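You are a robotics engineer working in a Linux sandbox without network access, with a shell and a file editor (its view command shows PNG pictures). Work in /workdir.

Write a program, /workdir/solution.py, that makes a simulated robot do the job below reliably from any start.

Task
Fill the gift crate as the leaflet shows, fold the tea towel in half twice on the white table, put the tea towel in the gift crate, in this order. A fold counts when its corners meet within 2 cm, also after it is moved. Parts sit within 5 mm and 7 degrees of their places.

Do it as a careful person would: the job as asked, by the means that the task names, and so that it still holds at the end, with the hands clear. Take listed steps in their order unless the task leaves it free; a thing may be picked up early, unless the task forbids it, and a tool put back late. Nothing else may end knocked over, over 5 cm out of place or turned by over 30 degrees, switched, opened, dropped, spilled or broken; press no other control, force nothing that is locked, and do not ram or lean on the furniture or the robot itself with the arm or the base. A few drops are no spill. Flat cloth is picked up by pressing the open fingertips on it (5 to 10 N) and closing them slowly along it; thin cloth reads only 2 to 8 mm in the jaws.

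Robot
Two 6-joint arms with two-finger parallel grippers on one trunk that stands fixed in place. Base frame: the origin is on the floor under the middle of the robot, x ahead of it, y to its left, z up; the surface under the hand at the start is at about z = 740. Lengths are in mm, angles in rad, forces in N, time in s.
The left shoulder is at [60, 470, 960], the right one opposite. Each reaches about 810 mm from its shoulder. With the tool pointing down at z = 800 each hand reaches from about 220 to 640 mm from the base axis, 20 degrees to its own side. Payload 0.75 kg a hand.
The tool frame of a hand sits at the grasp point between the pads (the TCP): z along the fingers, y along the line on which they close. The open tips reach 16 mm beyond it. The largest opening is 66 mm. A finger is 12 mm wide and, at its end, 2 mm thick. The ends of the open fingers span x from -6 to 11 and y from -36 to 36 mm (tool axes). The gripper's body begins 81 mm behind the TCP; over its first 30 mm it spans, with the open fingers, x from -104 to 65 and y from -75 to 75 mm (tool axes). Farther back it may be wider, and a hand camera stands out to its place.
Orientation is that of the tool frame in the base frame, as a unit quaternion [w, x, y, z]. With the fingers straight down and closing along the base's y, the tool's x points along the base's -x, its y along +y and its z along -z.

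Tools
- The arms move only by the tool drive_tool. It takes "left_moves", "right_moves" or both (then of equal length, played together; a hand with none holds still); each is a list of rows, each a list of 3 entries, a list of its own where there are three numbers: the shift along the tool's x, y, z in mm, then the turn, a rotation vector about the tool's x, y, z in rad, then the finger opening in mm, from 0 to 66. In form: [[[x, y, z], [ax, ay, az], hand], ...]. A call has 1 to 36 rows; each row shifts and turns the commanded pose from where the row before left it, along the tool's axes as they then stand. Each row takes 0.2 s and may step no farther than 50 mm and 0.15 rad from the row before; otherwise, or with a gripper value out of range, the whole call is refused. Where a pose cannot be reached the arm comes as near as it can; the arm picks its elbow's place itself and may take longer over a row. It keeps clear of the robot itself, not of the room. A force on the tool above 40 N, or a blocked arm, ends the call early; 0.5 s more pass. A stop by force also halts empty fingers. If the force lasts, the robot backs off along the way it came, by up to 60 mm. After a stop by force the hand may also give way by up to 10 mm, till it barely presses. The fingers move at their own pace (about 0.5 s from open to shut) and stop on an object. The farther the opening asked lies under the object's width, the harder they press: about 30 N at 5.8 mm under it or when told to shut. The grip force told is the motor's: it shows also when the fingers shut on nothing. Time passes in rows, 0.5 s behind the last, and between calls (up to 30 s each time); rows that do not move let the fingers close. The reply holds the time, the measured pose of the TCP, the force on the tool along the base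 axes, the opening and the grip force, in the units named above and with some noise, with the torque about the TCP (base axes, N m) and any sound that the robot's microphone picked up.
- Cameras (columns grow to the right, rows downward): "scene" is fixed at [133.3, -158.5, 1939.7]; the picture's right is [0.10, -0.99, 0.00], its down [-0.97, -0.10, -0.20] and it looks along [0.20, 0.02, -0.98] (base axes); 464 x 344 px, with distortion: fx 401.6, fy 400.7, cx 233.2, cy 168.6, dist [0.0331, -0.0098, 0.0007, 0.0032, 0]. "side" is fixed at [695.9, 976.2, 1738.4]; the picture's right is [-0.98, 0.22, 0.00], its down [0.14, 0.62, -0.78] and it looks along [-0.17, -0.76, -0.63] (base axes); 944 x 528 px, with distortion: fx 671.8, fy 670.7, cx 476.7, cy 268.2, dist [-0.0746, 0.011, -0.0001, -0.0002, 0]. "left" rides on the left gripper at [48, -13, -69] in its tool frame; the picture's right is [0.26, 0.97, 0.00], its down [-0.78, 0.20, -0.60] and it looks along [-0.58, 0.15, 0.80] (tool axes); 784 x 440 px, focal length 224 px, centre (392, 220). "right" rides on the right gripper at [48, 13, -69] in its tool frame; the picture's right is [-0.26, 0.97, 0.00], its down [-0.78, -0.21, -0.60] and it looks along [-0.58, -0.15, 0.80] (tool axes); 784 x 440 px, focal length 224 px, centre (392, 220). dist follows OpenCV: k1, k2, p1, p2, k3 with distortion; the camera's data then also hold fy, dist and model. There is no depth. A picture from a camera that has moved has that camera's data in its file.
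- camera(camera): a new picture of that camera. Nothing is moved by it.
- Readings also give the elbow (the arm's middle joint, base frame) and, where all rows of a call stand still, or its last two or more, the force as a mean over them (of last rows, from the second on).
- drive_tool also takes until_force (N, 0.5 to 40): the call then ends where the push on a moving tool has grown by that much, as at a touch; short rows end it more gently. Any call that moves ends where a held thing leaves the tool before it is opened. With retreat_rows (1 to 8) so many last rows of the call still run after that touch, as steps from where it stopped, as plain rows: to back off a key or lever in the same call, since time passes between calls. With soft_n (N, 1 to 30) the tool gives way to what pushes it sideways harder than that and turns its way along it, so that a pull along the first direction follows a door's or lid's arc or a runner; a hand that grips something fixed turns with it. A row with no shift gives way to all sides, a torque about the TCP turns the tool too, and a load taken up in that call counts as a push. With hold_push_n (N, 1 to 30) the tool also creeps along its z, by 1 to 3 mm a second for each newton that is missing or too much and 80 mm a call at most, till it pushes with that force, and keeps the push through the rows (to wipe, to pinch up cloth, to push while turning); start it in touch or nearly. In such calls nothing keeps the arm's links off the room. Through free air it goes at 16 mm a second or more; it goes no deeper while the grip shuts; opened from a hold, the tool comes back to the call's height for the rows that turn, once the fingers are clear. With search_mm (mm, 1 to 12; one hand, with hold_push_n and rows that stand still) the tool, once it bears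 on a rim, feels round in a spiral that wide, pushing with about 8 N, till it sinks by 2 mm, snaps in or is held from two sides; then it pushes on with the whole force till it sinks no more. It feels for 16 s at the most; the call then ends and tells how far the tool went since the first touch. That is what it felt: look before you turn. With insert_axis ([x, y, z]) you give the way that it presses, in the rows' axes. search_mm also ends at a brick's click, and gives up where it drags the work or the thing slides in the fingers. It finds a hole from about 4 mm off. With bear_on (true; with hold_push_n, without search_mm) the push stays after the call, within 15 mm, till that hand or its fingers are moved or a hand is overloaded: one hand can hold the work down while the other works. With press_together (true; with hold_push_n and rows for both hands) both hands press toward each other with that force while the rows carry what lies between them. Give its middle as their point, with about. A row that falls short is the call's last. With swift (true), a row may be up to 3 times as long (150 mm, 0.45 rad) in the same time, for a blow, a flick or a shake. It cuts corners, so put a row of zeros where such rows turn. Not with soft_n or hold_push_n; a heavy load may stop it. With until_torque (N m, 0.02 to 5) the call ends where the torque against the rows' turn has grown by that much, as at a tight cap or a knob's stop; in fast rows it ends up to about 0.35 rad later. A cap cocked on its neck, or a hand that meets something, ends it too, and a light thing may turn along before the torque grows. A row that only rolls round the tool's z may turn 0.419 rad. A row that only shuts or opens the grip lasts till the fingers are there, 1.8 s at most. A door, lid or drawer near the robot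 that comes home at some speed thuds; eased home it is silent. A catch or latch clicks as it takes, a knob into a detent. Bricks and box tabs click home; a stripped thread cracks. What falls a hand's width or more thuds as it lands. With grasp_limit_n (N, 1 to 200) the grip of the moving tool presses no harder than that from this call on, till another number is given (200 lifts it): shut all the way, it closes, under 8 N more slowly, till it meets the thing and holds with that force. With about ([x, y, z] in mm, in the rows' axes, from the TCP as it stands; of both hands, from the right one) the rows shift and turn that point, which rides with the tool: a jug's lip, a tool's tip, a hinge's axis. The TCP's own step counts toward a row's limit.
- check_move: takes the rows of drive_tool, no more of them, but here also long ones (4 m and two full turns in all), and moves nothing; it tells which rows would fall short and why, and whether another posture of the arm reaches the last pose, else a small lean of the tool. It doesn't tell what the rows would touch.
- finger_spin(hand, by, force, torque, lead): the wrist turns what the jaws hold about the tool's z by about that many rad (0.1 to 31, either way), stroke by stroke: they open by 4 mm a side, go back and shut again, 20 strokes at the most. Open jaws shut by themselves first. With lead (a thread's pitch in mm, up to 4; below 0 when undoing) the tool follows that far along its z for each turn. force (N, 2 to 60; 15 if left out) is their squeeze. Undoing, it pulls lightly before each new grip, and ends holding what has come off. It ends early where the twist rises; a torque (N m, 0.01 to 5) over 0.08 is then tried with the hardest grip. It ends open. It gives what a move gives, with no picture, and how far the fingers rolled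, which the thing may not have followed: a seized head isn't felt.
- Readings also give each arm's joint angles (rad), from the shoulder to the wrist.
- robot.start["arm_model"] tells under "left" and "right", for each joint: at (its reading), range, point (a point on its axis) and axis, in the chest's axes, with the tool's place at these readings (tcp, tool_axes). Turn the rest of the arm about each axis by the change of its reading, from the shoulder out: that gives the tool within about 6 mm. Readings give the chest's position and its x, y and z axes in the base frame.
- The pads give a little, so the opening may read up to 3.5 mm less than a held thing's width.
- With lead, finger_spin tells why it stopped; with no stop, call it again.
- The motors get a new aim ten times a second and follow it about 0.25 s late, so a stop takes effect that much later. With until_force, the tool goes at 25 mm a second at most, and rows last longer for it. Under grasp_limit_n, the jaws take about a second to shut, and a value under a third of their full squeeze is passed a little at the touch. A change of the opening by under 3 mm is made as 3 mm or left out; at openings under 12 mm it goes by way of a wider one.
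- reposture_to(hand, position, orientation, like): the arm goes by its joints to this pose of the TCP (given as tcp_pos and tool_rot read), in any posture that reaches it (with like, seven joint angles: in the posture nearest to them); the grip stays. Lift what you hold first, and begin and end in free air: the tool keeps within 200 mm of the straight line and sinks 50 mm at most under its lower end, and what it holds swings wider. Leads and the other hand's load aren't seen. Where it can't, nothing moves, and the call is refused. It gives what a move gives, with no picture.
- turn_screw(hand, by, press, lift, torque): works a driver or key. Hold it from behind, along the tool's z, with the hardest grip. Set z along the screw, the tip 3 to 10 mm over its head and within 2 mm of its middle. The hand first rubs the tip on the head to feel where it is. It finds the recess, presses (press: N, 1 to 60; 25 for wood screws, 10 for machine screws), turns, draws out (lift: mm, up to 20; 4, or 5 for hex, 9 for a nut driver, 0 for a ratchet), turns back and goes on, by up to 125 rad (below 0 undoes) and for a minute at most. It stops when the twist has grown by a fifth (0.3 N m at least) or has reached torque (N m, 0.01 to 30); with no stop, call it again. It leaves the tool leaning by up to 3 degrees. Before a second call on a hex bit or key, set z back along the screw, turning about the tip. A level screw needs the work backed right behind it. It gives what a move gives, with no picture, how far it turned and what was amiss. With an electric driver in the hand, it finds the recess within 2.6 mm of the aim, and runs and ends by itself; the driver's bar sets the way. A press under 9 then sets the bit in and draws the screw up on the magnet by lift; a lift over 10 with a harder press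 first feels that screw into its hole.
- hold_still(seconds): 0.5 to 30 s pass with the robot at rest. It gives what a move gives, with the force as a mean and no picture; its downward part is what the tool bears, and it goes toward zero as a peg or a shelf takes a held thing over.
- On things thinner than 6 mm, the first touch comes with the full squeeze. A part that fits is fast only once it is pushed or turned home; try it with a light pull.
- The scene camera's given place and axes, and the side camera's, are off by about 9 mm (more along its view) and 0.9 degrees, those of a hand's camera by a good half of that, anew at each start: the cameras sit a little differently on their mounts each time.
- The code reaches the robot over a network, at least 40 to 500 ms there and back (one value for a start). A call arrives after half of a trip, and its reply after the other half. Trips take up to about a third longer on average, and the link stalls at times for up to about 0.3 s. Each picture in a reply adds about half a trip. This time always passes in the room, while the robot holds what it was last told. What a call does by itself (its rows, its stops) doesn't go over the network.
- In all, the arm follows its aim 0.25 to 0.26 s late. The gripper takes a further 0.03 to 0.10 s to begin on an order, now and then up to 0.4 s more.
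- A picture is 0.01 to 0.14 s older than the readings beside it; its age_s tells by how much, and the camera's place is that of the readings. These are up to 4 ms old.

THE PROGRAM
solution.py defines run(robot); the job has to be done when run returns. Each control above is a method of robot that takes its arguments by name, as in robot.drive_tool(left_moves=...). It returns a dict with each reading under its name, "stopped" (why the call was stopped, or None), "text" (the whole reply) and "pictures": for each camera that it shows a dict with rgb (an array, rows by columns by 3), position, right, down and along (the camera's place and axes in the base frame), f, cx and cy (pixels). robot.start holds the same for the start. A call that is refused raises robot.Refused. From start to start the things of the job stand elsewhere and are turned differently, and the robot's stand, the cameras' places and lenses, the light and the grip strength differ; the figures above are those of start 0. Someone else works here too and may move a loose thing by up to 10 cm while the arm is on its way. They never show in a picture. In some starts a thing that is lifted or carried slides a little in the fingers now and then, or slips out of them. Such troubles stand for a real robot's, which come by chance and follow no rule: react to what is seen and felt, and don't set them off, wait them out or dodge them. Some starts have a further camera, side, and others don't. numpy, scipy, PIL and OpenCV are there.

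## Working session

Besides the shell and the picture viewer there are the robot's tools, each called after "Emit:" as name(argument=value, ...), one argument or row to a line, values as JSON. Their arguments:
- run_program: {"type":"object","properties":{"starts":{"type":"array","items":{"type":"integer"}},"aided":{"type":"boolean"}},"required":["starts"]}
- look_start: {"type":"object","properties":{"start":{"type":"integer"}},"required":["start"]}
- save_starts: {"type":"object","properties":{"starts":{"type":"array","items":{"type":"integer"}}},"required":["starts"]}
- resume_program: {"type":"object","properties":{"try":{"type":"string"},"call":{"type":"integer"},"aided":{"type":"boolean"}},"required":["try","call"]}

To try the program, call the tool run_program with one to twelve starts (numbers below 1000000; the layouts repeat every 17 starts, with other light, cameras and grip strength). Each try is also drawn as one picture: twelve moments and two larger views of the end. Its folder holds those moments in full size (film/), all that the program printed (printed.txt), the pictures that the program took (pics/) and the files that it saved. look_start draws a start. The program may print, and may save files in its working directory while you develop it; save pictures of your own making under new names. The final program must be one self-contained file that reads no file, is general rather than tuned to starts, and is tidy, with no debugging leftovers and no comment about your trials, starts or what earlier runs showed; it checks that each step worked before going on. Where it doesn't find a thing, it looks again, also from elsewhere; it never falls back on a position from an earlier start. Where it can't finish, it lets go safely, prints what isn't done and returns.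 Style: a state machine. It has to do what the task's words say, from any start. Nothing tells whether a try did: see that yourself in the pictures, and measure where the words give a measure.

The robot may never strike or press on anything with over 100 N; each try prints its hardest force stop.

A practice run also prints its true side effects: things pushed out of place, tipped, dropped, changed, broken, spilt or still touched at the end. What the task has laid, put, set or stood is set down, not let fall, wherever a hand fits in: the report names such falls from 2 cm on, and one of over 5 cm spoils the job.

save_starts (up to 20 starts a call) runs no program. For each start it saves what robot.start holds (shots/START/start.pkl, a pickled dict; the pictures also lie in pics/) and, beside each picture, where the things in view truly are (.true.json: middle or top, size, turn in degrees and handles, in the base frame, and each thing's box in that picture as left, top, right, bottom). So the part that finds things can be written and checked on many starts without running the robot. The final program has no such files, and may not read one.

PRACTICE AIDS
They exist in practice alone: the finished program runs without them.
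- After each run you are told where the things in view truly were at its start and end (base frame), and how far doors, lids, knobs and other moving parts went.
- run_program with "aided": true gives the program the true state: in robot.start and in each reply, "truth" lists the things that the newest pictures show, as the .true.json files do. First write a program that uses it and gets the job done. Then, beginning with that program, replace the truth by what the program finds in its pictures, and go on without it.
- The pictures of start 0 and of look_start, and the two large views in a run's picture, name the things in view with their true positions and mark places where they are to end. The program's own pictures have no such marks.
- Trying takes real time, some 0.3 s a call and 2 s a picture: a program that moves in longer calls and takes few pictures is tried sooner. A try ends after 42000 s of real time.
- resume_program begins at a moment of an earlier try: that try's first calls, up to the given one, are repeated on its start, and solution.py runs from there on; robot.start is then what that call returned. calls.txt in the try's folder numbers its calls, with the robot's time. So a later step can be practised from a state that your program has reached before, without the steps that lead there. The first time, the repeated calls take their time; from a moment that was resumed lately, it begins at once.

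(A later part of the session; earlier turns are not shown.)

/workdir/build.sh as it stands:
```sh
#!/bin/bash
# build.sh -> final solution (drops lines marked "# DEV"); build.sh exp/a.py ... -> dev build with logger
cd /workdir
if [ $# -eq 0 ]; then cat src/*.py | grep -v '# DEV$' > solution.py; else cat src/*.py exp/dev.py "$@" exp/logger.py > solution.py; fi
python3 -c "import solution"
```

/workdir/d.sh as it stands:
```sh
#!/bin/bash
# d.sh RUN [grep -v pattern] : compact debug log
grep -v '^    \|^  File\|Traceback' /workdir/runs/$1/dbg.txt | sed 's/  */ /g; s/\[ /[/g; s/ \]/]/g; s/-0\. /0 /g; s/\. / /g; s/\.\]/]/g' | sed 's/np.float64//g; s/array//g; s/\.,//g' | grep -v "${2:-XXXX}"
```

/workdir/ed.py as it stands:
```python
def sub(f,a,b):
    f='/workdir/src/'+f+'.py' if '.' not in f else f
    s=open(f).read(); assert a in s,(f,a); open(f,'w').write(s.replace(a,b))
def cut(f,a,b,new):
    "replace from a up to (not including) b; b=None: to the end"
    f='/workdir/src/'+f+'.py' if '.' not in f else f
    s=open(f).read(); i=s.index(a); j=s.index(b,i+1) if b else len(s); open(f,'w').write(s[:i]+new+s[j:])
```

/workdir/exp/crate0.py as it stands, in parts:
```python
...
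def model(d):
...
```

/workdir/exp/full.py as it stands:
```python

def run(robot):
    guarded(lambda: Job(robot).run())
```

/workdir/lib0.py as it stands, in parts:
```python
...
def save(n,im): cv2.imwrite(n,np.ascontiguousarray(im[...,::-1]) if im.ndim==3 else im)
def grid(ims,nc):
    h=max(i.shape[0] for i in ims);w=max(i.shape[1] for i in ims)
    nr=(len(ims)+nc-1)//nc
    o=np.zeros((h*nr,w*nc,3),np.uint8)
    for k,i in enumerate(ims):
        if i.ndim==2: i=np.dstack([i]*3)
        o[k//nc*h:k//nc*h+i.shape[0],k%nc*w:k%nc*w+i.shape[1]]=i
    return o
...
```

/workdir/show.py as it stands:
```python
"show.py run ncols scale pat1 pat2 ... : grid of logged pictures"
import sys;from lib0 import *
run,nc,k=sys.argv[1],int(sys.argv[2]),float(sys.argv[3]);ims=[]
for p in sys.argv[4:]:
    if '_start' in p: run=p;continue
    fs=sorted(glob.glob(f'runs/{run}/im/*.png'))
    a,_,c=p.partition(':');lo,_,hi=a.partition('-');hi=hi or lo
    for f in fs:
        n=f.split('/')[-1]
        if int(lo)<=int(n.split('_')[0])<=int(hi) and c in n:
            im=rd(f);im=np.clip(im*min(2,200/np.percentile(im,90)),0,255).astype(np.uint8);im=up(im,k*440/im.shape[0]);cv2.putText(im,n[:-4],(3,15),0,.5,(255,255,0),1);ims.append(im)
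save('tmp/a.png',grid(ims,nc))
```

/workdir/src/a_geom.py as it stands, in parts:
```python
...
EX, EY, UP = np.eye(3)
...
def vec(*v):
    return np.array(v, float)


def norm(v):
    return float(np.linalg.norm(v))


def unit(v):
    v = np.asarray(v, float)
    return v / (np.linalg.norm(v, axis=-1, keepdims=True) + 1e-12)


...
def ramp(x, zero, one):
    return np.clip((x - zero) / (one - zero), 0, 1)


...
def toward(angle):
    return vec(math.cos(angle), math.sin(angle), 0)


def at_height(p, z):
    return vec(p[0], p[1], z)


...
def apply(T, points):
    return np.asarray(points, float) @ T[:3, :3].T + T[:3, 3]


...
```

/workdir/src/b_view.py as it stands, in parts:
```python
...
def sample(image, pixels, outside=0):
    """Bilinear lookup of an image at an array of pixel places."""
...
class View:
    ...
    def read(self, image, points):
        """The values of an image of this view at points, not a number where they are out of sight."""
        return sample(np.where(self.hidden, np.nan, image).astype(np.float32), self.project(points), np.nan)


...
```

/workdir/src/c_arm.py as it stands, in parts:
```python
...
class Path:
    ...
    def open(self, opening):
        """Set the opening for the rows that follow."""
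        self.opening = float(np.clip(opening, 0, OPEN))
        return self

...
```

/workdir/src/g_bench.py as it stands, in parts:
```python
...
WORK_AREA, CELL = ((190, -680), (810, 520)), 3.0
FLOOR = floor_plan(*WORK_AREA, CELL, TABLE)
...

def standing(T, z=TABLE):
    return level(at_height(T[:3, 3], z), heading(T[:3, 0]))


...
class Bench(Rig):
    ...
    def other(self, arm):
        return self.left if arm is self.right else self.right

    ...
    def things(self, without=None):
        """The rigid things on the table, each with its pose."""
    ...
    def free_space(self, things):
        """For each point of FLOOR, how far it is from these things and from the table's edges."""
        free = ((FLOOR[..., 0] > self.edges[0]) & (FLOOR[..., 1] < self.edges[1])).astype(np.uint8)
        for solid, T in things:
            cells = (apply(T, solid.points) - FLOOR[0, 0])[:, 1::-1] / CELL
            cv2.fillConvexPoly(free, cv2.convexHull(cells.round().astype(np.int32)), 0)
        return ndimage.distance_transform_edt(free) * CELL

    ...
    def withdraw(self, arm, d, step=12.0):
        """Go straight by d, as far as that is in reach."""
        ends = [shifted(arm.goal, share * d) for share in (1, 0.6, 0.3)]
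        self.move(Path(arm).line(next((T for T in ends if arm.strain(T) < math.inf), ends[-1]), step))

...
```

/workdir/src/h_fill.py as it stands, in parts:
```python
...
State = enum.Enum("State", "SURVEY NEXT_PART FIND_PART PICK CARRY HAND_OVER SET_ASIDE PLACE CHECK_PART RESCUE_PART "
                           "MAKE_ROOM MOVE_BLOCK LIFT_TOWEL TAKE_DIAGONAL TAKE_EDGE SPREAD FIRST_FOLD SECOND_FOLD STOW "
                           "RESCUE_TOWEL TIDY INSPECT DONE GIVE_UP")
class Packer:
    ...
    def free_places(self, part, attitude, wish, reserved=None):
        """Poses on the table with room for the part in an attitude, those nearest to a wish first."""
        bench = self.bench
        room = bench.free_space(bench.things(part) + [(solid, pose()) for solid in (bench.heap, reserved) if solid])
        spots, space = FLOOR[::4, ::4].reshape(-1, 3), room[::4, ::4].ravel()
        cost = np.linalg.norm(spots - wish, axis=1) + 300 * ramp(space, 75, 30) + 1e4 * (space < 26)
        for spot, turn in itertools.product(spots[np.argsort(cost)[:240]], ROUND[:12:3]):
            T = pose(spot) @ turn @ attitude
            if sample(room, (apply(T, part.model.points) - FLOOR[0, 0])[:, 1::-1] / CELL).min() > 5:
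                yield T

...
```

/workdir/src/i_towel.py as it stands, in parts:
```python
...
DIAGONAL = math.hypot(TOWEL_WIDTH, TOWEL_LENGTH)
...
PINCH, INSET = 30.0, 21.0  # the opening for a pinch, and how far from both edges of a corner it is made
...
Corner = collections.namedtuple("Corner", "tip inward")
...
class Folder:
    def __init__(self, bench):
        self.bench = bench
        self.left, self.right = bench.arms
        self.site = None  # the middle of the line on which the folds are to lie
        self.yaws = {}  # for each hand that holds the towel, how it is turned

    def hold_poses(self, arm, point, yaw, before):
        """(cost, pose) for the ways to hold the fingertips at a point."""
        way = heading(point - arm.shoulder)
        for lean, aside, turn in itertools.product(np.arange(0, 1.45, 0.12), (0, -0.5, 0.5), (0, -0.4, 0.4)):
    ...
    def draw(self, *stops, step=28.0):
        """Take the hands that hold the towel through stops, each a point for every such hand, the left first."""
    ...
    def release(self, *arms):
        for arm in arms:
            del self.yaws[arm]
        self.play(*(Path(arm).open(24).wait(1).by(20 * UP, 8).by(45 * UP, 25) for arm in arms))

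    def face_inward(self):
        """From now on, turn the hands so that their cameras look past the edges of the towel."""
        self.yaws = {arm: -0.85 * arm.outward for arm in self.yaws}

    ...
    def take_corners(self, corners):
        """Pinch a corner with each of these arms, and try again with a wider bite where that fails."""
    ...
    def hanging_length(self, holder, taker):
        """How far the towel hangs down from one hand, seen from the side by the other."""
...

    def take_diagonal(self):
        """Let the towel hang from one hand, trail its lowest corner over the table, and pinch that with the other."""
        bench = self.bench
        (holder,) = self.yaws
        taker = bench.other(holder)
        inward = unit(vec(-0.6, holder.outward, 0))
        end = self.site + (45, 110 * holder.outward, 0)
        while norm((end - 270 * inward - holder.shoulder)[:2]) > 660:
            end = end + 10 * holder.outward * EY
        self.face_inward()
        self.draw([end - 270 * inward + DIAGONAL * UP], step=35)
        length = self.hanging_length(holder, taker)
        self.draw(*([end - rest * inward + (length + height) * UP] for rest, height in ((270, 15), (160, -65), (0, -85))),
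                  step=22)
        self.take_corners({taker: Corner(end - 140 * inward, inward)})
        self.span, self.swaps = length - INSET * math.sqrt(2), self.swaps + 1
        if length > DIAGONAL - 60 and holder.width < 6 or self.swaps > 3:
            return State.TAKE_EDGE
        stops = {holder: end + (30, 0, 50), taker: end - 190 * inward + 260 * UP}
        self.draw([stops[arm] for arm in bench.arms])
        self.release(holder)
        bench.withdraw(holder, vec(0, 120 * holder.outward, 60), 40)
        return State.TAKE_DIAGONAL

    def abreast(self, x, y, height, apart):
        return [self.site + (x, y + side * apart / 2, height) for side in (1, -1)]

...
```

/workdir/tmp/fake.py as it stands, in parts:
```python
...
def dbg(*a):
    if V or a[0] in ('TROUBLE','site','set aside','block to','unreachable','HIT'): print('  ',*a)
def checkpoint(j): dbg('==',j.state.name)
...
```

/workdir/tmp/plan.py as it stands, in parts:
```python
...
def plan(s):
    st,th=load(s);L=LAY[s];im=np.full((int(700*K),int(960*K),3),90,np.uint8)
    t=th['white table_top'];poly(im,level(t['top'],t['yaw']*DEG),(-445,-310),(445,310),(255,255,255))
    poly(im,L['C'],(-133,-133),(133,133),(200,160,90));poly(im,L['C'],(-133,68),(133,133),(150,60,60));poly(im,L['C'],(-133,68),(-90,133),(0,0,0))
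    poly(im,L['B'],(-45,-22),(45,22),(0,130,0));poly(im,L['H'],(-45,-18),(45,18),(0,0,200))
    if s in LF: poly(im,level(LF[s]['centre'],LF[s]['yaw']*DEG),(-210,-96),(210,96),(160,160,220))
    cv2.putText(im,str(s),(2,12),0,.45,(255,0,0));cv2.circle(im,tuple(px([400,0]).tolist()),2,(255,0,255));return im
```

```bash
cd /workdir && sed -n 105,116p src/a_geom.py && sed -n 1,112p src/b_view.py; cat tmp/plan.py | head -40
```

```text
def downward(yaw, lean=0.0, lean_to=None):
    """Tool axes: fingers down, camera looking toward yaw, tips leaning toward lean_to."""
    lean_to = yaw if lean_to is None else lean_to
    return rot(-lean * toward(lean_to + math.pi / 2)) @ rot(yaw * UP) @ TOOL_DOWN


def tool_yaw(T):
    """The yaw that `downward` takes to give these axes."""
    R = T[:3, :3] @ TOOL_DOWN
    return math.atan2(R[1, 0] - R[0, 1], R[0, 0] + R[1, 1])




# --------------------------------------------------------------------------
# Pictures, and fitting the edges of a model to them
# --------------------------------------------------------------------------

TABLE = 740.0
# Direction (degrees) in the plane of log red and log blue over green, its tolerance, and full strength.
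HUES = {"red": (2, 13, 0.7), "purple": (66, 18, 0.5), "yellow": (-83, 11, 0.6), "green": (-148, 25, 0.4),
        "wood": (-50, 24, 0.24)}


def camera_pose(picture):
    axes = np.column_stack([picture["right"], picture["down"], picture["along"]])
    return pose(picture["position"], Rotation.from_matrix(axes).as_matrix())


def sample(image, pixels, outside=0):
    """Bilinear lookup of an image at an array of pixel places."""
    flat = np.clip(np.nan_to_num(pixels), -1e4, 1e4).astype(np.float32).reshape(-1, 2)
    padded = np.pad(flat, ((0, 512 - len(flat) % 512), (0, 0))).reshape(-1, 512, 2)
    values = cv2.remap(image, padded, None, cv2.INTER_LINEAR, borderValue=(outside,) * 4)
    values = values.reshape((-1,) + image.shape[2:])[:len(flat)]
    return values.reshape(np.shape(pixels)[:-1] + image.shape[2:])


class View:
    """A picture with its camera. `hidden` marks what the robot itself covers."""

    def __init__(self, picture, T=None):
        self.rgb = np.asarray(picture["rgb"], np.float32)
        self.T = camera_pose(picture) if T is None else T
        self.focal = vec(picture["f"], picture.get("fy", picture["f"]))
        self.centre = vec(picture["cx"], picture["cy"]) - 0.5
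        self.dist = np.asarray(picture.get("dist", np.zeros(5)), float)
        self.hidden = np.zeros(self.rgb.shape[:2], np.uint8)

    @property
    def eye(self):
        return self.T[:3, 3]

    def project(self, points):
        c = (np.asarray(points, float) - self.eye) @ self.T[:3, :3]
        u = np.clip(c[..., :2] / np.maximum(c[..., 2:], 1e-3), -30, 30)
        if self.dist.any():
            k1, k2, p1, p2, k3 = self.dist
            x, y = u[..., :1], u[..., 1:]
            r = np.minimum(x * x + y * y, 1.5)
            skew = np.concatenate([2 * p1 * x * y + p2 * (r + 2 * x * x),
                                   p1 * (r + 2 * y * y) + 2 * p2 * x * y], -1)
            u = u * (1 + r * (k1 + r * (k2 + r * k3))) + skew
        return u * self.focal + self.centre

    def rays(self, pixels):
        u = (np.asarray(pixels, float) - self.centre) / self.focal
        if self.dist.any():
            u = cv2.undistortPoints(u.reshape(-1, 1, 2), np.eye(3), self.dist).reshape(u.shape)
        return unit(np.concatenate([u, np.ones_like(u[..., :1])], -1) @ self.T[:3, :3].T)

    def on_plane(self, pixels, point, normal=UP):
        d = self.rays(pixels)
        return self.eye + d * (((point - self.eye) @ normal) / (d @ normal))[..., None]

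    def on_level(self, pixels, z):
        return self.on_plane(pixels, z * UP)

    def shows(self, points):
        return sample(self.hidden, self.project(points), outside=255) == 0

    def cover(self, parts, margin=0):
        """A mask of the pixels that convex parts take up."""
        mask = np.zeros_like(self.hidden)
        for part in parts:
            depth = (part - self.eye) @ self.T[:3, 2] - 8
            front, back = depth > 0, depth <= 0
            share = depth[front, None] / (depth[front, None] - depth[back])
            cuts = part[front, None] + share[..., None] * (part[back] - part[front, None])
            if front.any():
                pixels = self.project(np.vstack([part[front], cuts.reshape(-1, 3)]))
                hull = cv2.convexHull(np.round(pixels).astype(np.int32))
                cv2.fillConvexPoly(mask, hull, 255)
                cv2.polylines(mask, [hull], True, 255, 2 * margin + 1)
        return mask

    def shades(self):
        """Log colours, counted from the white of the table."""
        spots = floor_plan((260, -250), (620, 400), 6, TABLE).reshape(-1, 3)
        colours = sample(self.rgb, self.project(spots[self.shows(spots)]))
        if len(colours) < 500:
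            colours = self.rgb[self.hidden == 0][::20]
        palest = colours.min(1)
        white = np.median(colours[palest >= np.percentile(palest, 65)], 0)
        return np.log(cv2.GaussianBlur(self.rgb, (0, 0), 0.6) / white + np.float32(0.04))

    def likeness(self, colour, where=...):
        """For each pixel, from 0 to 1, how much it has one of the HUES."""
        (hue, width, strength), shades = HUES[colour], self.shades[where]
        red, blue = (shades[..., i] - shades[..., 1] for i in (0, 2))
        off = abs(wrap(np.arctan2(blue, red) - hue * DEG)) / DEG
        return ramp(off, 1.6 * width, width) * ramp(np.hypot(red, blue), 0.4 * strength, strength)

    def read(self, image, points):
        """The values of an image of this view at points, not a number where they are out of sight."""
        return sample(np.where(self.hidden, np.nan, image).astype(np.float32), self.project(points), np.nan)


def floor_plan(low, high, cell, z):
    """A level grid of points; the first index runs along x."""
    x, y = np.meshgrid(np.arange(low[0], high[0], cell), np.arange(low[1], high[1], cell), indexing="ij")
    return np.stack([x, y, np.full(x.shape, z)], -1).astype(float)

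exec(open('exp/v2.py').read())
LAY=pickle.load(open('tmp/lay.pkl','rb'));LF=pickle.load(open('tmp/leaf.pkl','rb'))
K=.27
def px(P): P=np.asarray(P,float); return np.round(np.stack([(500-P[...,1])*K,(850-P[...,0])*K],-1)).astype(np.int32)
def poly(im,T,lo,hi,c,fill=True):
    q=px(apply(T,[a for a,b in rectangle(lo,hi,0)]))
    cv2.fillPoly(im,[q],c) if fill else cv2.polylines(im,[q],True,c)
def plan(s):
    st,th=load(s);L=LAY[s];im=np.full((int(700*K),int(960*K),3),90,np.uint8)
    t=th['white table_top'];poly(im,level(t['top'],t['yaw']*DEG),(-445,-310),(445,310),(255,255,255))
    poly(im,L['C'],(-133,-133),(133,133),(200,160,90));poly(im,L['C'],(-133,68),(133,133),(150,60,60));poly(im,L['C'],(-133,68),(-90,133),(0,0,0))
    poly(im,L['B'],(-45,-22),(45,22),(0,130,0));poly(im,L['H'],(-45,-18),(45,18),(0,0,200))
    if s in LF: poly(im,level(LF[s]['centre'],LF[s]['yaw']*DEG),(-210,-96),(210,96),(160,160,220))
    cv2.putText(im,str(s),(2,12),0,.45,(255,0,0));cv2.circle(im,tuple(px([400,0]).tolist()),2,(255,0,255));return im
```

```bash
cd /workdir && cat > tmp/pl2.py <<'E'
exec(open('tmp/plan.py').read())
save('tmp/a.png',grid([plan(s) for s in range(17)],6))
E
python3 tmp/pl2.py; python3 tmp/fake.py -t 2>&1 | tr '\n' ' ' | sed 's/cpu [0-9]*/\n/g'
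```

```text
   site [ 280. -120.  740.] 63.0 198.0 0 DONE sim 210 
    site [310. 100. 740.] 40.024992192379 51.0    TROUBLE TAKE_DIAGONAL the hands cannot get there 1 GIVE_UP sim 54 
    site [310.  60. 740.] 24.186773244895647 60.0 2 DONE sim 211 
    site [310. 120. 740.] 111.0 75.0 3 DONE sim 212 
    site [280.  90. 740.] 72.0 90.0 4 DONE sim 214 
    site [280. 130. 740.] 24.0 27.0    block to [418. 376. 740.]    TROUBLE TAKE_DIAGONAL the hands cannot get there 5 GIVE_UP sim 70 
    site [310. 100. 740.] 129.0 66.0 6 DONE sim 212 
    site [310. 130. 740.] 51.0 0.0    block to [466. 352. 740.]    TROUBLE TAKE_DIAGONAL the hands cannot get there 7 GIVE_UP sim 71 
    site [280.  40. 740.] 57.0 51.0 8 DONE sim 210 
    site [280.  70. 740.] 90.0 63.0 9 DONE sim 210 
    site [280.  50. 740.] 101.86756107809788 54.0 10 DONE sim 210 
    site [310. 130. 740.] 42.0 51.0    TROUBLE TAKE_DIAGONAL the hands cannot get there 11 GIVE_UP sim 55 
    site [280.  60. 740.] 30.0 54.0 12 DONE sim 210 
    site [280.  60. 740.] 55.80322571321483 123.0 13 DONE sim 210 
    site [310.  50. 740.] 51.0 60.0 14 DONE sim 211 
    site [280. 190. 740.] 67.0820393249937 0.0    block to [598. 280. 740.]    TROUBLE TAKE_DIAGONAL the hands cannot get there 15 GIVE_UP sim 48 
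    site [280.  50. 740.] 48.0 9.0    block to [418. 304. 740.] 16 DONE sim 226 
 
```

View /workdir/tmp/a.png

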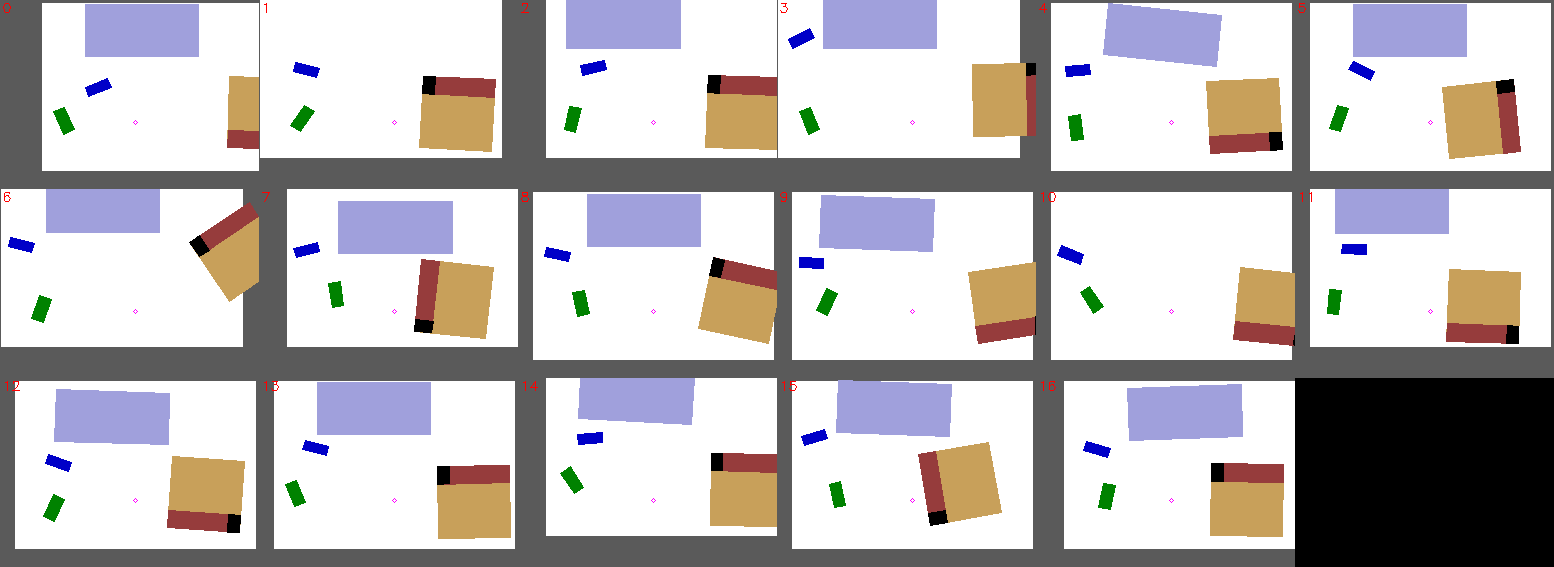

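```bash
cd /workdir && cat > tmp/e.py <<'E'
import sys;sys.path.insert(0,'/workdir')
from ed import *
cut('i_towel','    def take_diagonal(self):','    def abreast(','''    def trail(self, holder, taker):
        """Where the hanging towel's lowest corner is best drawn to, and from which side."""
        room = self.bench.free_space(self.bench.things())

        def cost(corner):
            first, tip, foot, last = (corner.tip + d * corner.inward for d in (-130, 0, 100, 140))
            stretch = [norm((point - arm.shoulder)[:2]) for point, arm in ((first, holder), (last, holder), (tip, taker))]
            return (3 * (ramp(vec(*stretch), 580, 700) ** 2).sum() + 50 * (max(stretch) > 700)
                    + vec(3, 6, 3) @ ramp(at_floor(room, [first, tip, foot]), 120, 20) ** 2
                    + abs(corner.inward @ unit(at_height(tip - taker.shoulder, 0)) - 0.6) + norm(tip - self.site) / 400)
        return min((Corner(tip, toward(holder.outward * angle)) for tip in FLOOR[::9, ::9][room[::9, ::9] > 60]
                    for angle in np.arange(0.6, 2.5, 0.3)), key=cost)

    def take_diagonal(self):
        """Let the towel hang from one hand, trail its lowest corner over the table, and pinch that with the other."""
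        bench = self.bench
        (holder,) = self.yaws
        taker = bench.other(holder)
        tip, inward = corner = self.trail(holder, taker)
        dbg('trail', holder.side, tip, inward)  # DEV
        self.face_inward()
        self.draw([tip - 130 * inward + DIAGONAL * UP], step=35)
        length = self.hanging_length(holder, taker)
        self.draw(*([tip + d * inward + (length + height) * UP] for d, height in ((-130, 15), (-20, -65), (140, -85))),
                  step=22)
        self.take_corners({taker: corner})
        self.span, self.swaps = length - INSET * math.sqrt(2), self.swaps + 1
        if length > DIAGONAL - 60 and holder.width < 6 or self.swaps > 3:
            return State.TAKE_EDGE
        stops = {holder: tip + 70 * inward + 80 * UP, taker: tip - 110 * inward + 300 * UP}
        self.draw([stops[arm] for arm in bench.arms])
        self.release(holder)
        bench.withdraw(holder, vec(0, 120 * holder.outward, 60), 40)
        return State.TAKE_DIAGONAL

''')
sub('g_bench','def standing(T','''def at_floor(grid, points):
    """The values under points of a grid that is laid out like FLOOR."""
    return sample(grid, (np.asarray(points) - FLOOR[0, 0])[:, 1::-1] / CELL)


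def standing(T''')
sub('h_fill','sample(room, (apply(T, part.model.points) - FLOOR[0, 0])[:, 1::-1] / CELL).min()','at_floor(room, apply(T, part.model.points)).min()')
sub('i_towel','''        self.yaws = {}  # for each hand that holds the towel, how it is turned
''','''        self.yaws = {}  # for each hand that holds the towel, how it is turned
        self.swaps = 0  # how often the hanging towel has gone from hand to hand
        self.span = None  # the length of cloth between the hands
        self.corners = None  # the two far corners of the towel where it lies, the left first
''')
sub('tmp/fake.py',"'TROUBLE','site'","'TROUBLE','trail','site'")
E
python3 tmp/e.py; head -5 exp/v2.py; ./build.sh exp/full.py; python3 tmp/fake.py -t 2>&1 | tr '\n' ' ' | sed 's/cpu \([0-9]*\)/\1\n/g; s/  */ /g; s/740\.//g'
```

```text
import sys; sys.path.insert(0,"/workdir")
from lib0 import *
for _f in sorted(glob.glob('src/*.py')): exec(compile(open(_f).read(),_f,'exec'))
exec('def tool'+open('exp/v1.py').read().split('def tool')[1])
def g6(g): return np.r_[g[:3], g[3:] / DEG].round(1)
 site [ 280. -120. ] 63.0 198.0 trail left [325. 76. ] [-0.23 0.97 0. ] trail right [352. -59. ] [ 0.07 -1. 0. ] 0 DONE sim 210 7
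 site [310. 100. ] 40.024992192379 51.0 trail left [379. 103. ] [0.07 1. 0. ] trail right [433. 22. ] [ 0.83 -0.56 0. ] 1 DONE sim 212 8
 site [310. 60. ] 24.186773244895647 60.0 trail left [379. 49. ] [0.07 1. 0. ] trail right [433. -5. ] [ 0.62 -0.78 0. ] 2 DONE sim 211 8
 site [310. 120. ] 111.0 75.0 trail left [379. 76. ] [0.07 1. 0. ] trail right [433. -32. ] [ 0.62 -0.78 0. ] 3 DONE sim 213 7
 site [280. 90. ] 72.0 90.0 trail left [325. 76. ] [0.07 1. 0. ] trail right [406. 22. ] [ 0.83 -0.56 0. ] 4 DONE sim 214 8
 site [280. 130. ] 24.0 27.0 block to [418. 376. ] trail left [406. 76. ] [0.83 0.56 0. ] trail right [379. 76. ] [ 0.83 -0.56 0. ] 5 DONE sim 232 9
 site [310. 100. ] 129.0 66.0 trail left [379. 76. ] [0.07 1. 0. ] trail right [379. -59. ] [ 0.07 -1. 0. ] 6 DONE sim 212 9
 site [310. 130. ] 51.0 0.0 block to [466. 352. ] trail left [379. 103. ] [0.36 0.93 0. ] trail right [433. 22. ] [ 0.83 -0.56 0. ] 7 DONE sim 229 9
 site [280. 40. ] 57.0 51.0 trail left [325. 76. ] [-0.23 0.97 0. ] trail right [406. -5. ] [ 0.83 -0.56 0. ] 8 DONE sim 210 8
 site [280. 70. ] 90.0 63.0 trail left [352. 49. ] [0.07 1. 0. ] trail right [406. -32. ] [ 0.62 -0.78 0. ] 9 DONE sim 210 8
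 site [280. 50. ] 101.86756107809788 54.0 trail left [352. 49. ] [0.07 1. 0. ] trail right [406. -32. ] [ 0.62 -0.78 0. ] 10 DONE sim 210 8
 site [310. 130. ] 42.0 51.0 trail left [433. 76. ] [0.83 0.56 0. ] trail right [433. 49. ] [ 0.83 -0.56 0. ] 11 DONE sim 213 10
 site [280. 60. ] 30.0 54.0 trail left [406. 49. ] [0.83 0.56 0. ] trail right [406. 22. ] [ 0.83 -0.56 0. ] 12 DONE sim 210 9
 site [280. 60. ] 55.80322571321483 123.0 trail left [352. 76. ] [0.07 1. 0. ] trail right [406. -5. ] [ 0.83 -0.56 0. ] 13 DONE sim 209 10
 site [310. 50. ] 51.0 60.0 trail left [379. 49. ] [0.07 1. 0. ] trail right [433. -32. ] [ 0.62 -0.78 0. ] 14 DONE sim 211 9
 site [280. 190. ] 67.0820393249937 0.0 block to [598. 280. ] trail left [406. 76. ] [0.83 0.56 0. ] trail right [379. 76. ] [ 0.83 -0.56 0. ] 15 DONE sim 234 10
 site [280. 50. ] 48.0 9.0 block to [418. 304. ] trail left [325. 76. ] [0.07 1. 0. ] trail right [406. -5. ] [ 0.83 -0.56 0. ] 16 DONE sim 226 8
 
```

```bash
cd /workdir && ./d.sh 011_start25 'rec \| off \|route' | sed -n '/pick dipper/,/MAKE_ROOM/p' | cut -c1-170
```

```text
[229 316s] pick dipper left [5 0 39]/65/w7
[231 321s] sight dipper 50 0.48 [3.6 -7.3 -0.2 0.2 0 -0] err [7.8 -3.6 0.3 0 0.2 0]
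[233 323s] sight dipper 58 0.45 [-3.7 3.1 -3 0.1 0.5 0] err [3.1 -4.4 -2.8 0 0.6 0]
[236 325s] sight dipper 68 0.55 [0 -0.5 -0.2 -0.3 0.1 -0.1] err [3.5 -4.7 -3 0 0.6 0]
[238 328s] closed 5.5 [1.2 0.4 1.6 0 -0.1 -0.4]
[240 330s] load left dipper 5.5 37 0.7 [-2.6 -0.3 -0.3 -0.2 -1.6 0.3] err [3.9 -4 -1.4 0 1.3 0] [-0.8 3.6 -1.4]
[240 330s] == CARRY
[240 330s] == HAND_OVER
[240 330s] hand over [3 0 81]/25/w19 3.98 [360 -50 880] -2.09 3.14
[242 336s] load left dipper 5.5 22 0.79 [1.8 0.8 -0.6 0 -0.4 -0] err [1 -3.8 1.1 0 0.3 2] [-0.4 0.6 1.1]
[244 339s] sight dipper 44 0.73 [2.9 -2.1 -2.8 0.6 -1 -0] err [4.2 -2.3 -1.7 0 1.5 2]
[246 341s] sight dipper 43 0.53 [-1.7 2.2 0.6 -0.2 -0.6 0.2] err [1.5 -2.7 0 0 1.9 2]
[249 344s] sight dipper 51 0.5 [0.7 0.1 -1.2 0 0.2 -0] err [1.8 -2 -0.2 0 1.8 2]
[252 348s] closed 17.5 [0.8 0.3 -1 -0.1 -0.1 0.1]
[254 350s] == PLACE
[254 350s] place dipper 0.35
[257 357s] crate right 7 0.93 [0.3 -0.3 -0.4 0 0 -0]
[258 357s] crate left 40 0.71 [0.6 -0.8 -0.5 0.3 -0.1 -0.1]
[258 357s] load left dipper 17.5 30 0.58 [1.6 0.2 5 0.4 -0.5 -0.2] err [2 -5.3 -4.2 0 0.9 1] [0.8 1.8 -4.2]
[258 357s] load right dipper 17.5 27 0.9 [-3.4 -1.1 -1.4 -0.6 1.3 0.3] err [3.4 -6.2 -1.5 0 1.3 1] [1.4 3.4 -1.5]
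[262 361s] crate right 8 0.92 [1 -0.6 -0.9 0 0 0]
[263 361s] crate left 32 0.59 [0.1 1.2 -0.2 -0.1 0.1 -0.1]
[263 361s] load left dipper 17.5 22 0.8 [-0.5 -0.2 -1.2 0.3 0.3 -0.2] err [3.7 -6.6 -1 0 0.7 1] [1.8 3.8 -1]
[263 361s] load right dipper 17.5 19 0.91 [0.5 0.2 0.8 -0.3 -0.2 0.2] err [3.8 -6.2 -1.9 0 0.5 1] [1.4 3.8 -1.9]
[267 367s] sink 0 [-0.6 1.2 26 0.3 -0.2 -0.2] [0.8 0.1 4.4]
[268 368s] sink 0 [1 1.4 25.8 0.1 -0.7 0.2] [-1.1 -1.1 7]
[269 369s] sink 1 [0.5 0.9 25.7 0.3 -0.5 0.2] [0.5 0.8 6.7]
[270 375s] sink 2 [-0.3 -0.4 25.6 0 0.5 0.1] [-4.7 -2.9 4.7]
[271 381s] sink 3 [-0.9 -0.5 25.7 -0.2 0.1 0] [-3.8 -1.7 5]
[272 387s] sink 4 [0.7 -1.6 25.4 0 0.1 -0.1] [-5.5 -3.9 4]
[273 392s] sink 5 [0.4 -1.4 25.2 0.1 -0.3 -0.2] [-4.8 -2.8 5.9]
[274 398s] sink 6 [-2.3 3.1 18.9 -0.2 0.6 0] [-4.7 -2.8 0.7]
[275 400s] sink 0 [-1.1 -0.4 4.5 0.1 0.4 -0] [-0.4 0.9 1.1]
[276 401s] sink 0 [0.1 -0.2 -2.8 -0.4 0 0] [0.3 -0.3 1.9]
[278 404s] == CHECK_PART
[279 404s] crate right 9 0.75 [0.8 0.2 0.6 0 0 -0.2]
[280 404s] crate left 20 0.6 [0.8 -0.6 -0.2 0.3 0 -0.1]
[280 404s] verify dipper left 35 0.39 [0.3 -5.7 10.8 -3.6 0.6 0] true [-0.6 -8.7 -0.5 -62 9]
[280 404s] verify dipper right 21 0.33 [-0.8 -6.6 11.4 -3.9 -0.1 -0.2] true [-0.6 -8.7 -0.5 -62 9]
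[280 404s] == NEXT_PART
[280 404s] == MAKE_ROOM
```

```bash
cd /workdir && cat exp/v2.py exp/v1.py lib0.py | cut -c1-220; sed -n 130,236p src/b_view.py; python3 show.py 011_start25 2 1 257-258 262-263
```

```text
import sys; sys.path.insert(0,"/workdir")
from lib0 import *
for _f in sorted(glob.glob('src/*.py')): exec(compile(open(_f).read(),_f,'exec'))
exec('def tool'+open('exp/v1.py').read().split('def tool')[1])
def g6(g): return np.r_[g[:3], g[3:] / DEG].round(1)
def calviews(d,final=True,only=None):
    "dict n -> calibrated View (with .cam .tool .truth .read)"
    C=pickle.load(open(f'runs/{d}/views.pkl','rb'));out={};th={}
    for n,name,kw,r,t in runlog(d):
        if 'left_tcp_pos' in r:last=r
        for t in r.get('truth') or []: th[t['name']+('_top' if 'top' in t else '')]=t
        if n in C and (only is None or n in only):
            (c,p),=r['pictures'].items();p=dict(p,rgb=rd(f'runs/{d}/'+p['rgb']));v=View(p,C[n][0 if final else 1]);v.picture=p
            v.hidden=np.unpackbits(C[n][2])[:v.hidden.size].reshape(v.hidden.shape)*255;v.cam=c;v.arm=None if c=='scene' else c;v.tool=C[n][3];v.truth=dict(th);v.rd=last;v.n=n;out[n]=v
    return out
def tpose(t,z=740): return pose(at_height(t['centre'],z),rot(t['yaw']*DEG*UP))
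def bright(im): return np.clip(im*min(2.5,200/np.percentile(im,90)),0,255).astype(np.uint8)
def rect(v,o,u,w,ur,wr,k,g=10,gamma=1):
    a,b=np.meshgrid(np.arange(ur[0],ur[1],1/k),np.arange(wr[1],wr[0],-1/k))
    px=v.project(o+a[...,None]*u+b[...,None]*w).astype(np.float32)
    im=bright(255*(np.maximum(cv2.remap(v.rgb,px,None,cv2.INTER_CUBIC),0)/255)**gamma)
    for x in range(int(np.ceil(ur[0]/g))*g,ur[1],g): im[::6,int((x-ur[0])*k)]=(0,255,0) if x else (0,0,255); cv2.putText(im,str(x),(int((x-ur[0])*k),10),0,.33,(255,0,255))
    for y in range(int(np.ceil(wr[0]/g+.01))*g,wr[1],g): im[int((wr[1]-y)*k),::6]=(0,255,0); cv2.putText(im,str(y),(0,int((wr[1]-y)*k)),0,.33,(255,0,255))
    return im
import sys; sys.path.insert(0,"/workdir")
from lib0 import *
exec(open('src/a_geom.py').read()+open('src/b_view.py').read())
def tool(r,side):
    w,x,y,z=r[side+'_tool_rot'];return pose(r[side+'_tcp_pos'],Rotation.from_quat([x,y,z,w]).as_matrix())
def draw(v,E,k=1,col=(0,255,0),im=None,ok=None):
    im=up(v.rgb.astype(np.uint8),k) if im is None else im
    for i,(a,b) in enumerate(v.project(E)):
        c=col if ok is None or ok[i] else (255,0,0)
        cv2.line(im,tuple((((a+.5)*k-.5)*16).astype(int)),tuple((((b+.5)*k-.5)*16).astype(int)),c,1,cv2.LINE_AA,4)
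    return im
import pickle, json, glob, numpy as np, cv2
def load(s):
    st=pickle.load(open(f'shots/{s}/start.pkl','rb'))
    th={}
    for f in sorted(glob.glob(f'shots/{s}/pics/*.true.json')):
        for t in json.load(open(f))['things']:
            th[t['name']+('_top' if 'top' in t else '')]=t
    return st,th
def save(n,im): cv2.imwrite(n,np.ascontiguousarray(im[...,::-1]) if im.ndim==3 else im)
def grid(ims,nc):
    h=max(i.shape[0] for i in ims);w=max(i.shape[1] for i in ims)
    nr=(len(ims)+nc-1)//nc
    o=np.zeros((h*nr,w*nc,3),np.uint8)
    for k,i in enumerate(ims):
        if i.ndim==2: i=np.dstack([i]*3)
        o[k//nc*h:k//nc*h+i.shape[0],k%nc*w:k%nc*w+i.shape[1]]=i
    return o
def runlog(d):
    out=[]
    with open(f'runs/{d}/log.pkl','rb') as f:
        while True:
            try: out.append(pickle.load(f))
            except EOFError: break
    return out
def views(d):
    "pictures with the last readings: list of (n, cam, pic, readings)"
    out=[];last=None
    for n,name,kw,r,t in runlog(d):
        if 'left_tcp_pos' in r: last=r
        for c,p in r['pictures'].items():
            out.append((n,c,dict(p,rgb=cv2.imread(f'runs/{d}/'+p['rgb'])[...,::-1].copy()),last))
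    return out
def rd(f): return cv2.imread(f)[...,::-1].copy()
def up(im,k): return cv2.resize(np.ascontiguousarray(im),None,fx=k,fy=k,interpolation=cv2.INTER_CUBIC if k>1 else cv2.INTER_AREA)
np.set_printoptions(precision=2, suppress=True, linewidth=200)


# How the colour left of an edge differs from that on its right.
ANY = vec(0, 0, 0)
LIGHTER = vec(0.4, 0.4, 0.2)
DARKER = -LIGHTER
WARMER = vec(1.2, 0.3, -1.5)


class EdgeFit:
    """Finds the parameters that lay a model's edges onto those in a picture.

    `edges(x)` gives the edges (n, 2, 3) for parameters x, and `spread` is how far x may
    lie from zero. The result is `x`, its information matrix `info`, and the `share` of
    the `count` edges in sight that lie on an edge of the picture.
    """

    def __init__(self, view, edges, tones, spread, contrast=0.03):
        self.view, self.edges, self.contrast = view, edges, contrast
        self.spread = np.asarray(spread, float)
        self.x = np.zeros(len(spread))
        self.tones = np.broadcast_to(tones, (len(edges(self.x)), 3))
        self.info = np.zeros((len(spread),) * 2)
        self.share, self.count, self.score = 0.0, 0, 0.0
        self.random = np.random.default_rng(0)
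        for scale in (1.0, 0.3):
            if not self.measure(scale):
                return
            self.search(scale)
        for _ in range(2):
            if not self.measure(0.0):
                return
            self.refine()

    def measure(self, scale):
        """Edge strength across each edge in sight, and how the edge moves with x."""
        view, edges = self.view, self.edges(self.x)
        ends = view.project(edges)
        along = ends[:, 1] - ends[:, 0]
        use = view.shows(edges).all(1) & view.shows(edges.mean(1)) & (np.hypot(*along.T) > 0.7)
        self.used, self.count = use, int(use.sum())
        if self.count < 5:
            self.share = 0.0
            return False
        ends, along = ends[use], along[use]
        left = unit(along[:, ::-1] * (1, -1))
        moved = [view.project(self.edges(self.x + d)[use]).mean(1) for d in np.diag(self.spread * 1e-3)]
        self.slope = ((np.array(moved) - ends.mean(1)) * left).sum(-1).T / 1e-3
        self.reach = int(np.clip(3 * scale * np.linalg.norm(self.slope, axis=1).max(), 0, 70)) + 7
        spots = ends[:, :1] + np.linspace(0.1, 0.9, 7)[:, None] * along[:, None]
        offsets = np.arange(-self.reach, self.reach + 0.1, 0.5)
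        spots = spots[:, :, None] + offsets[:, None] * left[:, None, None]
        colours = sample(view.rgb, spots).mean(1)
        covered = ndimage.maximum_filter1d(sample(view.hidden, spots, outside=255).max(1), 7) > 0
        level = ndimage.uniform_filter1d(colours.mean(-1), 41, mode="nearest") + 20
        change = 2 * ndimage.gaussian_filter1d(colours, 1.5, axis=1, order=1) / level[..., None]
        tones = self.tones[use]
        signed = np.einsum("ikc,ic->ik", change, tones)
        either = np.hypot(change @ LIGHTER, change @ WARMER)
        self.strength = np.where(tones.any(1)[:, None], np.maximum(signed, 0), either) * ~covered
        self.covered = covered
        return True

    def search(self, scale):
        """Annealed random search for the best overall match."""
        merit = self.strength ** 2 / (self.strength ** 2 + (2 * self.contrast) ** 2)
        merit = (merit - 0.7 * ndimage.uniform_filter1d(merit, 25, mode="nearest")) * ~self.covered
        here = self.x / self.spread
        stiffness = self.slope.T @ self.slope / self.count
        rows = np.arange(self.count) * merit.shape[1]
        tries = self.random.normal(size=(4000, len(here))) * scale * 1.2
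        tries[0] = 0
        for blur in (4.0, 2.5, 1.6, 1.0, 0.6):
            blur = min(blur, self.reach / 8)
            field = ndimage.gaussian_filter1d(ndimage.maximum_filter1d(merit, 2 * int(blur) + 1), 1.5 * blur)
            jitter = np.linalg.cholesky(np.linalg.inv(stiffness / (0.5 * blur) ** 2 + np.eye(len(here)) * 9))
            for _ in range(2):
                index = np.clip(2 * (tries @ self.slope.T + self.reach) + 0.5, 0, merit.shape[1] - 1)
                score = field.ravel()[index.astype(int) + rows].mean(1) - 0.003 * ((here + tries) ** 2).sum(1)
                best = tries[np.argsort(-score)[:100]]
                offspring = np.repeat(best, 10, 0)
                tries = np.vstack([best, offspring + self.random.normal(size=offspring.shape) @ jitter.T])
        self.x = (here + best[0]) * self.spread

    def refine(self):
        """Robust least squares on the nearest strong edge."""
        s, rows = self.strength, np.arange(self.count)
        offsets = np.arange(s.shape[1]) / 2 - self.reach
        peaks = (s >= np.roll(s, 1, 1)) & (s > np.roll(s, -1, 1))
        k = np.clip((s * peaks * np.exp(-offsets ** 2 / 8)).argmax(1), 1, s.shape[1] - 2)
        before, top, after = s[rows, k - 1], s[rows, k], s[rows, k + 1]
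        found = offsets[k] + np.clip(0.25 * (after - before) / (2 * top - before - after + 1e-9), -0.3, 0.3)
        trust = top ** 2 / (top ** 2 + self.contrast ** 2)
        # Blur lets a thing seem to swell or shrink, which is one more unknown.
        slope, here = np.c_[self.slope, np.full(self.count, 0.3)], np.r_[self.x / self.spread, 0]
        step = np.zeros(len(here))
        for width in (2.0, 1.2, 0.8, 0.6):
            weight = trust / (1 + ((found - slope @ step) / width) ** 2) ** 2 / 0.5 ** 2
            info = (slope.T * weight) @ slope
            step = np.linalg.solve(info + np.eye(len(here)), slope.T @ (weight * found) - here)
        self.x = (here + step)[:-1] * self.spread
        info = info - np.outer(info[-1], info[-1]) / (info[-1, -1] + 1)
        self.info = info[:-1, :-1] / np.outer(self.spread, self.spread)
        self.miss = found - slope @ step
        self.matched = (abs(self.miss) < 1.0) & (top > 0.6 * self.contrast)
        self.share = float(self.matched.mean())
        self.score = float((trust * np.exp(-self.miss ** 2)).mean())
```

View /workdir/tmp/a.png

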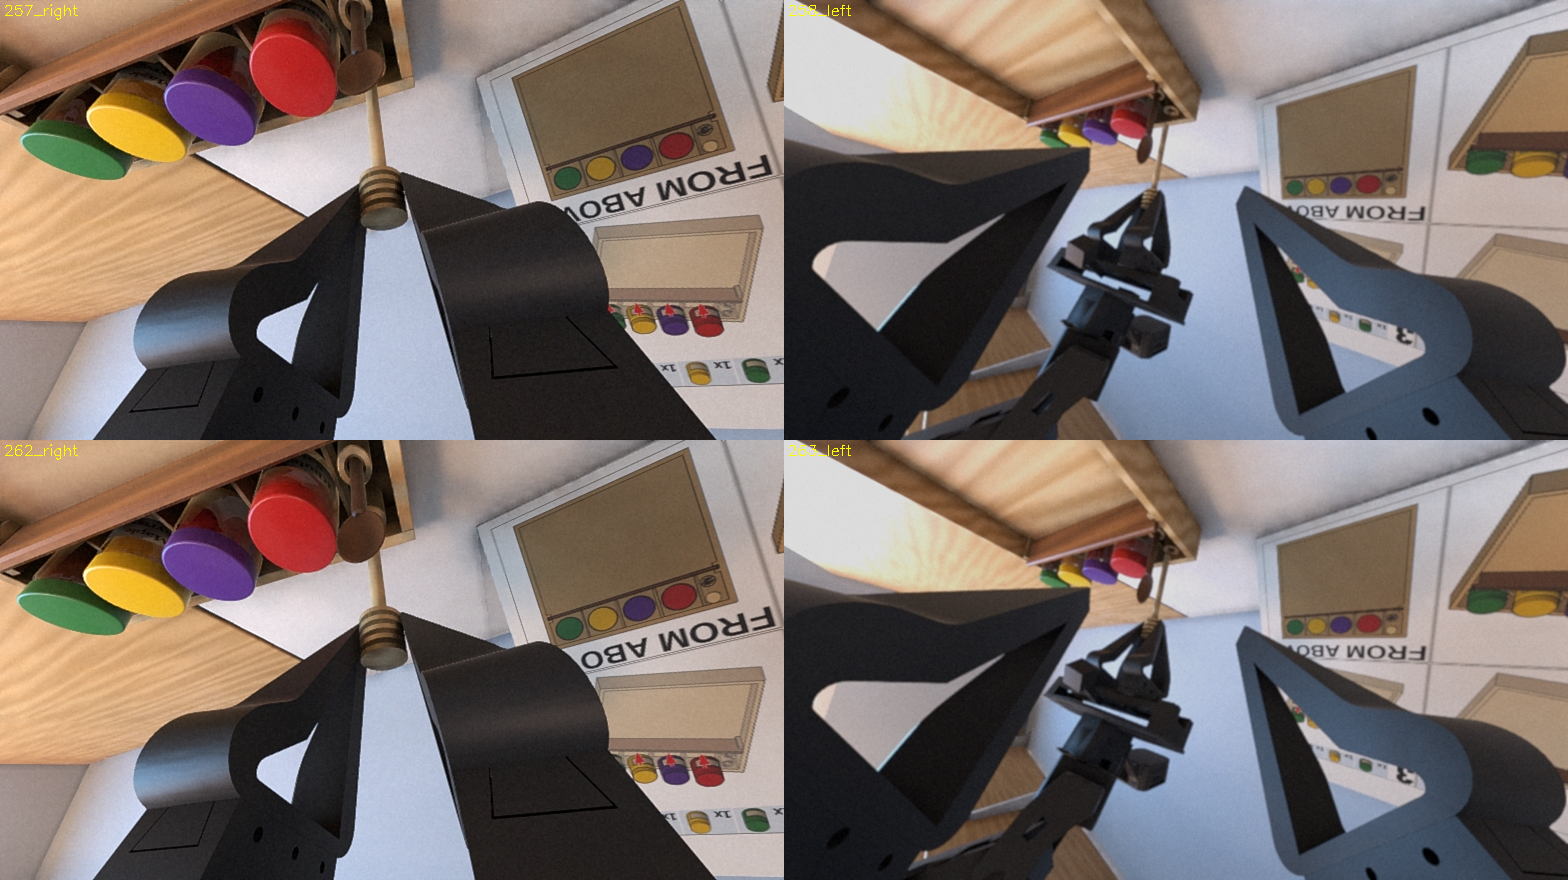

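```bash
cd /workdir && for s in 19 20 25 30; do ./d.sh 011_start$s | grep verify | cut -d' ' -f1,4- | cut -c1-120; done; sed -n 114,122p src/b_view.py
```

```text
[97 divider left 48 0.79 [-0.3 4.6 -3.6 7.8 -1 -0.5] true [0.6 0.1 0 0 0]
[97 divider right 70 0.51 [2.7 9.3 -8.5 6.9 -0.5 0.1] true [0.6 0.1 0 0 0]
[124 red jar right 36 0.91 [-0.8 -0.3 0 -1.6 0.1 0.6] true [-0.8 0.7 -0.5 -28 0]
[151 purple jar right 27 0.97 [-0.4 0.1 0.3 -1.4 0.4 -0.2] true [-0.3 1.6 -0.5 27 0]
[177 yellow jar right 22 0.92 [1.2 0.3 -1.1 -0.9 -0.6 -0] true [1.3 0.5 -0.5 -4 0]
[205 green jar right 36 0.92 [0.9 -0.2 -0.3 -0.9 -0.1 0.2] true [2.4 0.5 -0.5 65 0]
[250 spoon left 14 0.7 [-1.5 1.7 -0.1 0.6 0.8 0.2] true [-0.1 0.8 0.1 -1 1]
[250 spoon right 29 0.73 [-1 1 -1.7 0.8 0.8 2.5] true [-0.1 0.8 0.1 -1 1]
[294 dipper left 38 0.65 [-1.5 0.4 -1 0 2.8 0.2] true [0 -2.2 0.5 -14 4]
[294 dipper right 21 0.71 [-6.3 -1.3 0 1.9 3.1 0.1] true [0 -2.2 0.5 -14 4]
[71 divider left 54 0.76 [-2.4 3.8 -1.8 4.4 0.3 0.4] true [-0.8 -1 0 0 0]
[71 divider right 73 0.67 [-0.9 -2.1 -0.4 -0.6 0 -0] true [-0.8 -1 0 0 0]
[98 red jar right 15 0.75 [0.1 1 1.2 0.4 -0.6 -0.3] true [0.5 -0.8 -0.5 -84 0]
[123 purple jar right 27 0.83 [-0.8 -0.5 0.4 -0.8 0.5 -0.2] true [-1 0.3 -0.5 71 0]
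[150 yellow jar right 3 0.0 [0 0 0 0 0 -0] true [0.5 1.3 -0.5 -21 0]
[177 green jar right 11 0.97 [2.1 -1.3 0.9 0.2 -0.2 -0] true [1.5 -3.7 -0.5 -8 0]
[221 spoon left 16 0.98 [0.3 0.5 0.7 0.5 -1.1 -0.2] true [-0.5 0.4 0.1 1 0]
[221 spoon right 29 0.76 [0.4 0 -1.4 0 -0.6 3.2] true [-0.5 0.4 0.1 1 0]
[268 dipper left 8 0.82 [1.1 0.4 -0.8 -0.2 -0.5 -0] true [1 1.4 0.5 36 4]
[268 dipper right 37 0.53 [0.1 0 -2.1 -1.1 0.4 -0.3] true [1 1.4 0.5 36 4]
[69 divider left 66 0.69 [0.3 7 -4 8.8 -0.5 -0.6] true [-1 -0.7 0 0 0]
[69 divider right 65 0.46 [-0.3 7.1 -3.7 9.6 -0.2 -0.3] true [-1 -0.7 0 0 0]
[97 red jar right 36 0.9 [-1.4 -3.3 -0.4 -2.1 0.3 0.4] true [-1.9 -2.4 -0.5 -35 0]
[125 purple jar right 1 0.0 [0 0 0 0 0 0] true [2 1.9 -0.5 21 0]
[153 yellow jar right 26 0.88 [0.3 -2 0 -2.2 0.3 -0] true [0.1 -0.2 -0.5 -42 0]
[181 green jar right 36 0.83 [0.5 -1.2 -0.9 -1.3 0.1 -0.1] true [0.3 0.2 -0.5 -61 0]
[229 spoon left 15 0.98 [0 0.4 -0.2 -0.1 0.1 1.4] true [-1.5 0.6 0.1 0 0]
[229 spoon right 29 0.69 [0.8 1.7 -0.2 0.8 -0.7 3] true [-1.5 0.6 0.1 0 0]
[280 dipper left 35 0.39 [0.3 -5.7 10.8 -3.6 0.6 0] true [-0.6 -8.7 -0.5 -62 9]
[280 dipper right 21 0.33 [-0.8 -6.6 11.4 -3.9 -0.1 -0.2] true [-0.6 -8.7 -0.5 -62 9]
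[70 divider left 74 0.77 [0.8 4.9 -4.2 9 -0.8 -0.7] true [0.2 0 0 0 0]
[70 divider right 69 0.35 [1.4 6.4 -5.8 7.7 -0.6 -0.5] true [0.2 0 0 0 0]
[99 red jar right 36 0.88 [0.4 -4 -0.1 -2.4 -0.1 0.4] true [0.4 -2.8 -0.5 43 0]
[127 purple jar right 8 0.92 [1.3 2.7 -1 -0.1 0 0] true [2 2.2 -0.5 1 0]
[152 yellow jar right 4 0.0 [0 0 0 0 0 -0] true [2.5 1.3 -0.5 -68 0]
[177 green jar right 3 0.0 [0 0 0 0 0 0] true [-1.4 2.4 -0.5 30 0]
[222 spoon left 8 0.58 [-2.1 1.3 0 1.3 1.6 0.2] true [0.5 0.4 0.1 -1 1]
[222 spoon right 30 0.66 [-2.4 1.1 -0.4 0.5 2.2 1.6] true [0.5 0.4 0.1 -1 1]
[268 dipper left 28 0.56 [-3.8 -1.9 -0.8 0.3 4.2 0] true [0 -1.6 0.5 -61 3]
[268 dipper right 21 0.67 [-7 -1.8 0.7 1.2 4.4 -0.3] true [0 -1.6 0.5 -61 3]
def behind_boxes(eye, points, boxes):
    """Which points are covered, seen from the eye, by axis-parallel boxes (low, high corner)."""
    boxes = np.asarray(boxes, float)
    d = (eye - points)[:, None] + 1e-9
    t0 = (boxes[:, 0] + 0.15 - points[:, None]) / d
    t1 = (boxes[:, 1] - 0.15 - points[:, None]) / d
    enter, leave = np.minimum(t0, t1).max(-1), np.maximum(t0, t1).min(-1)
    return ((enter < leave) & (leave > 0) & (enter < 1)).any(1)
```

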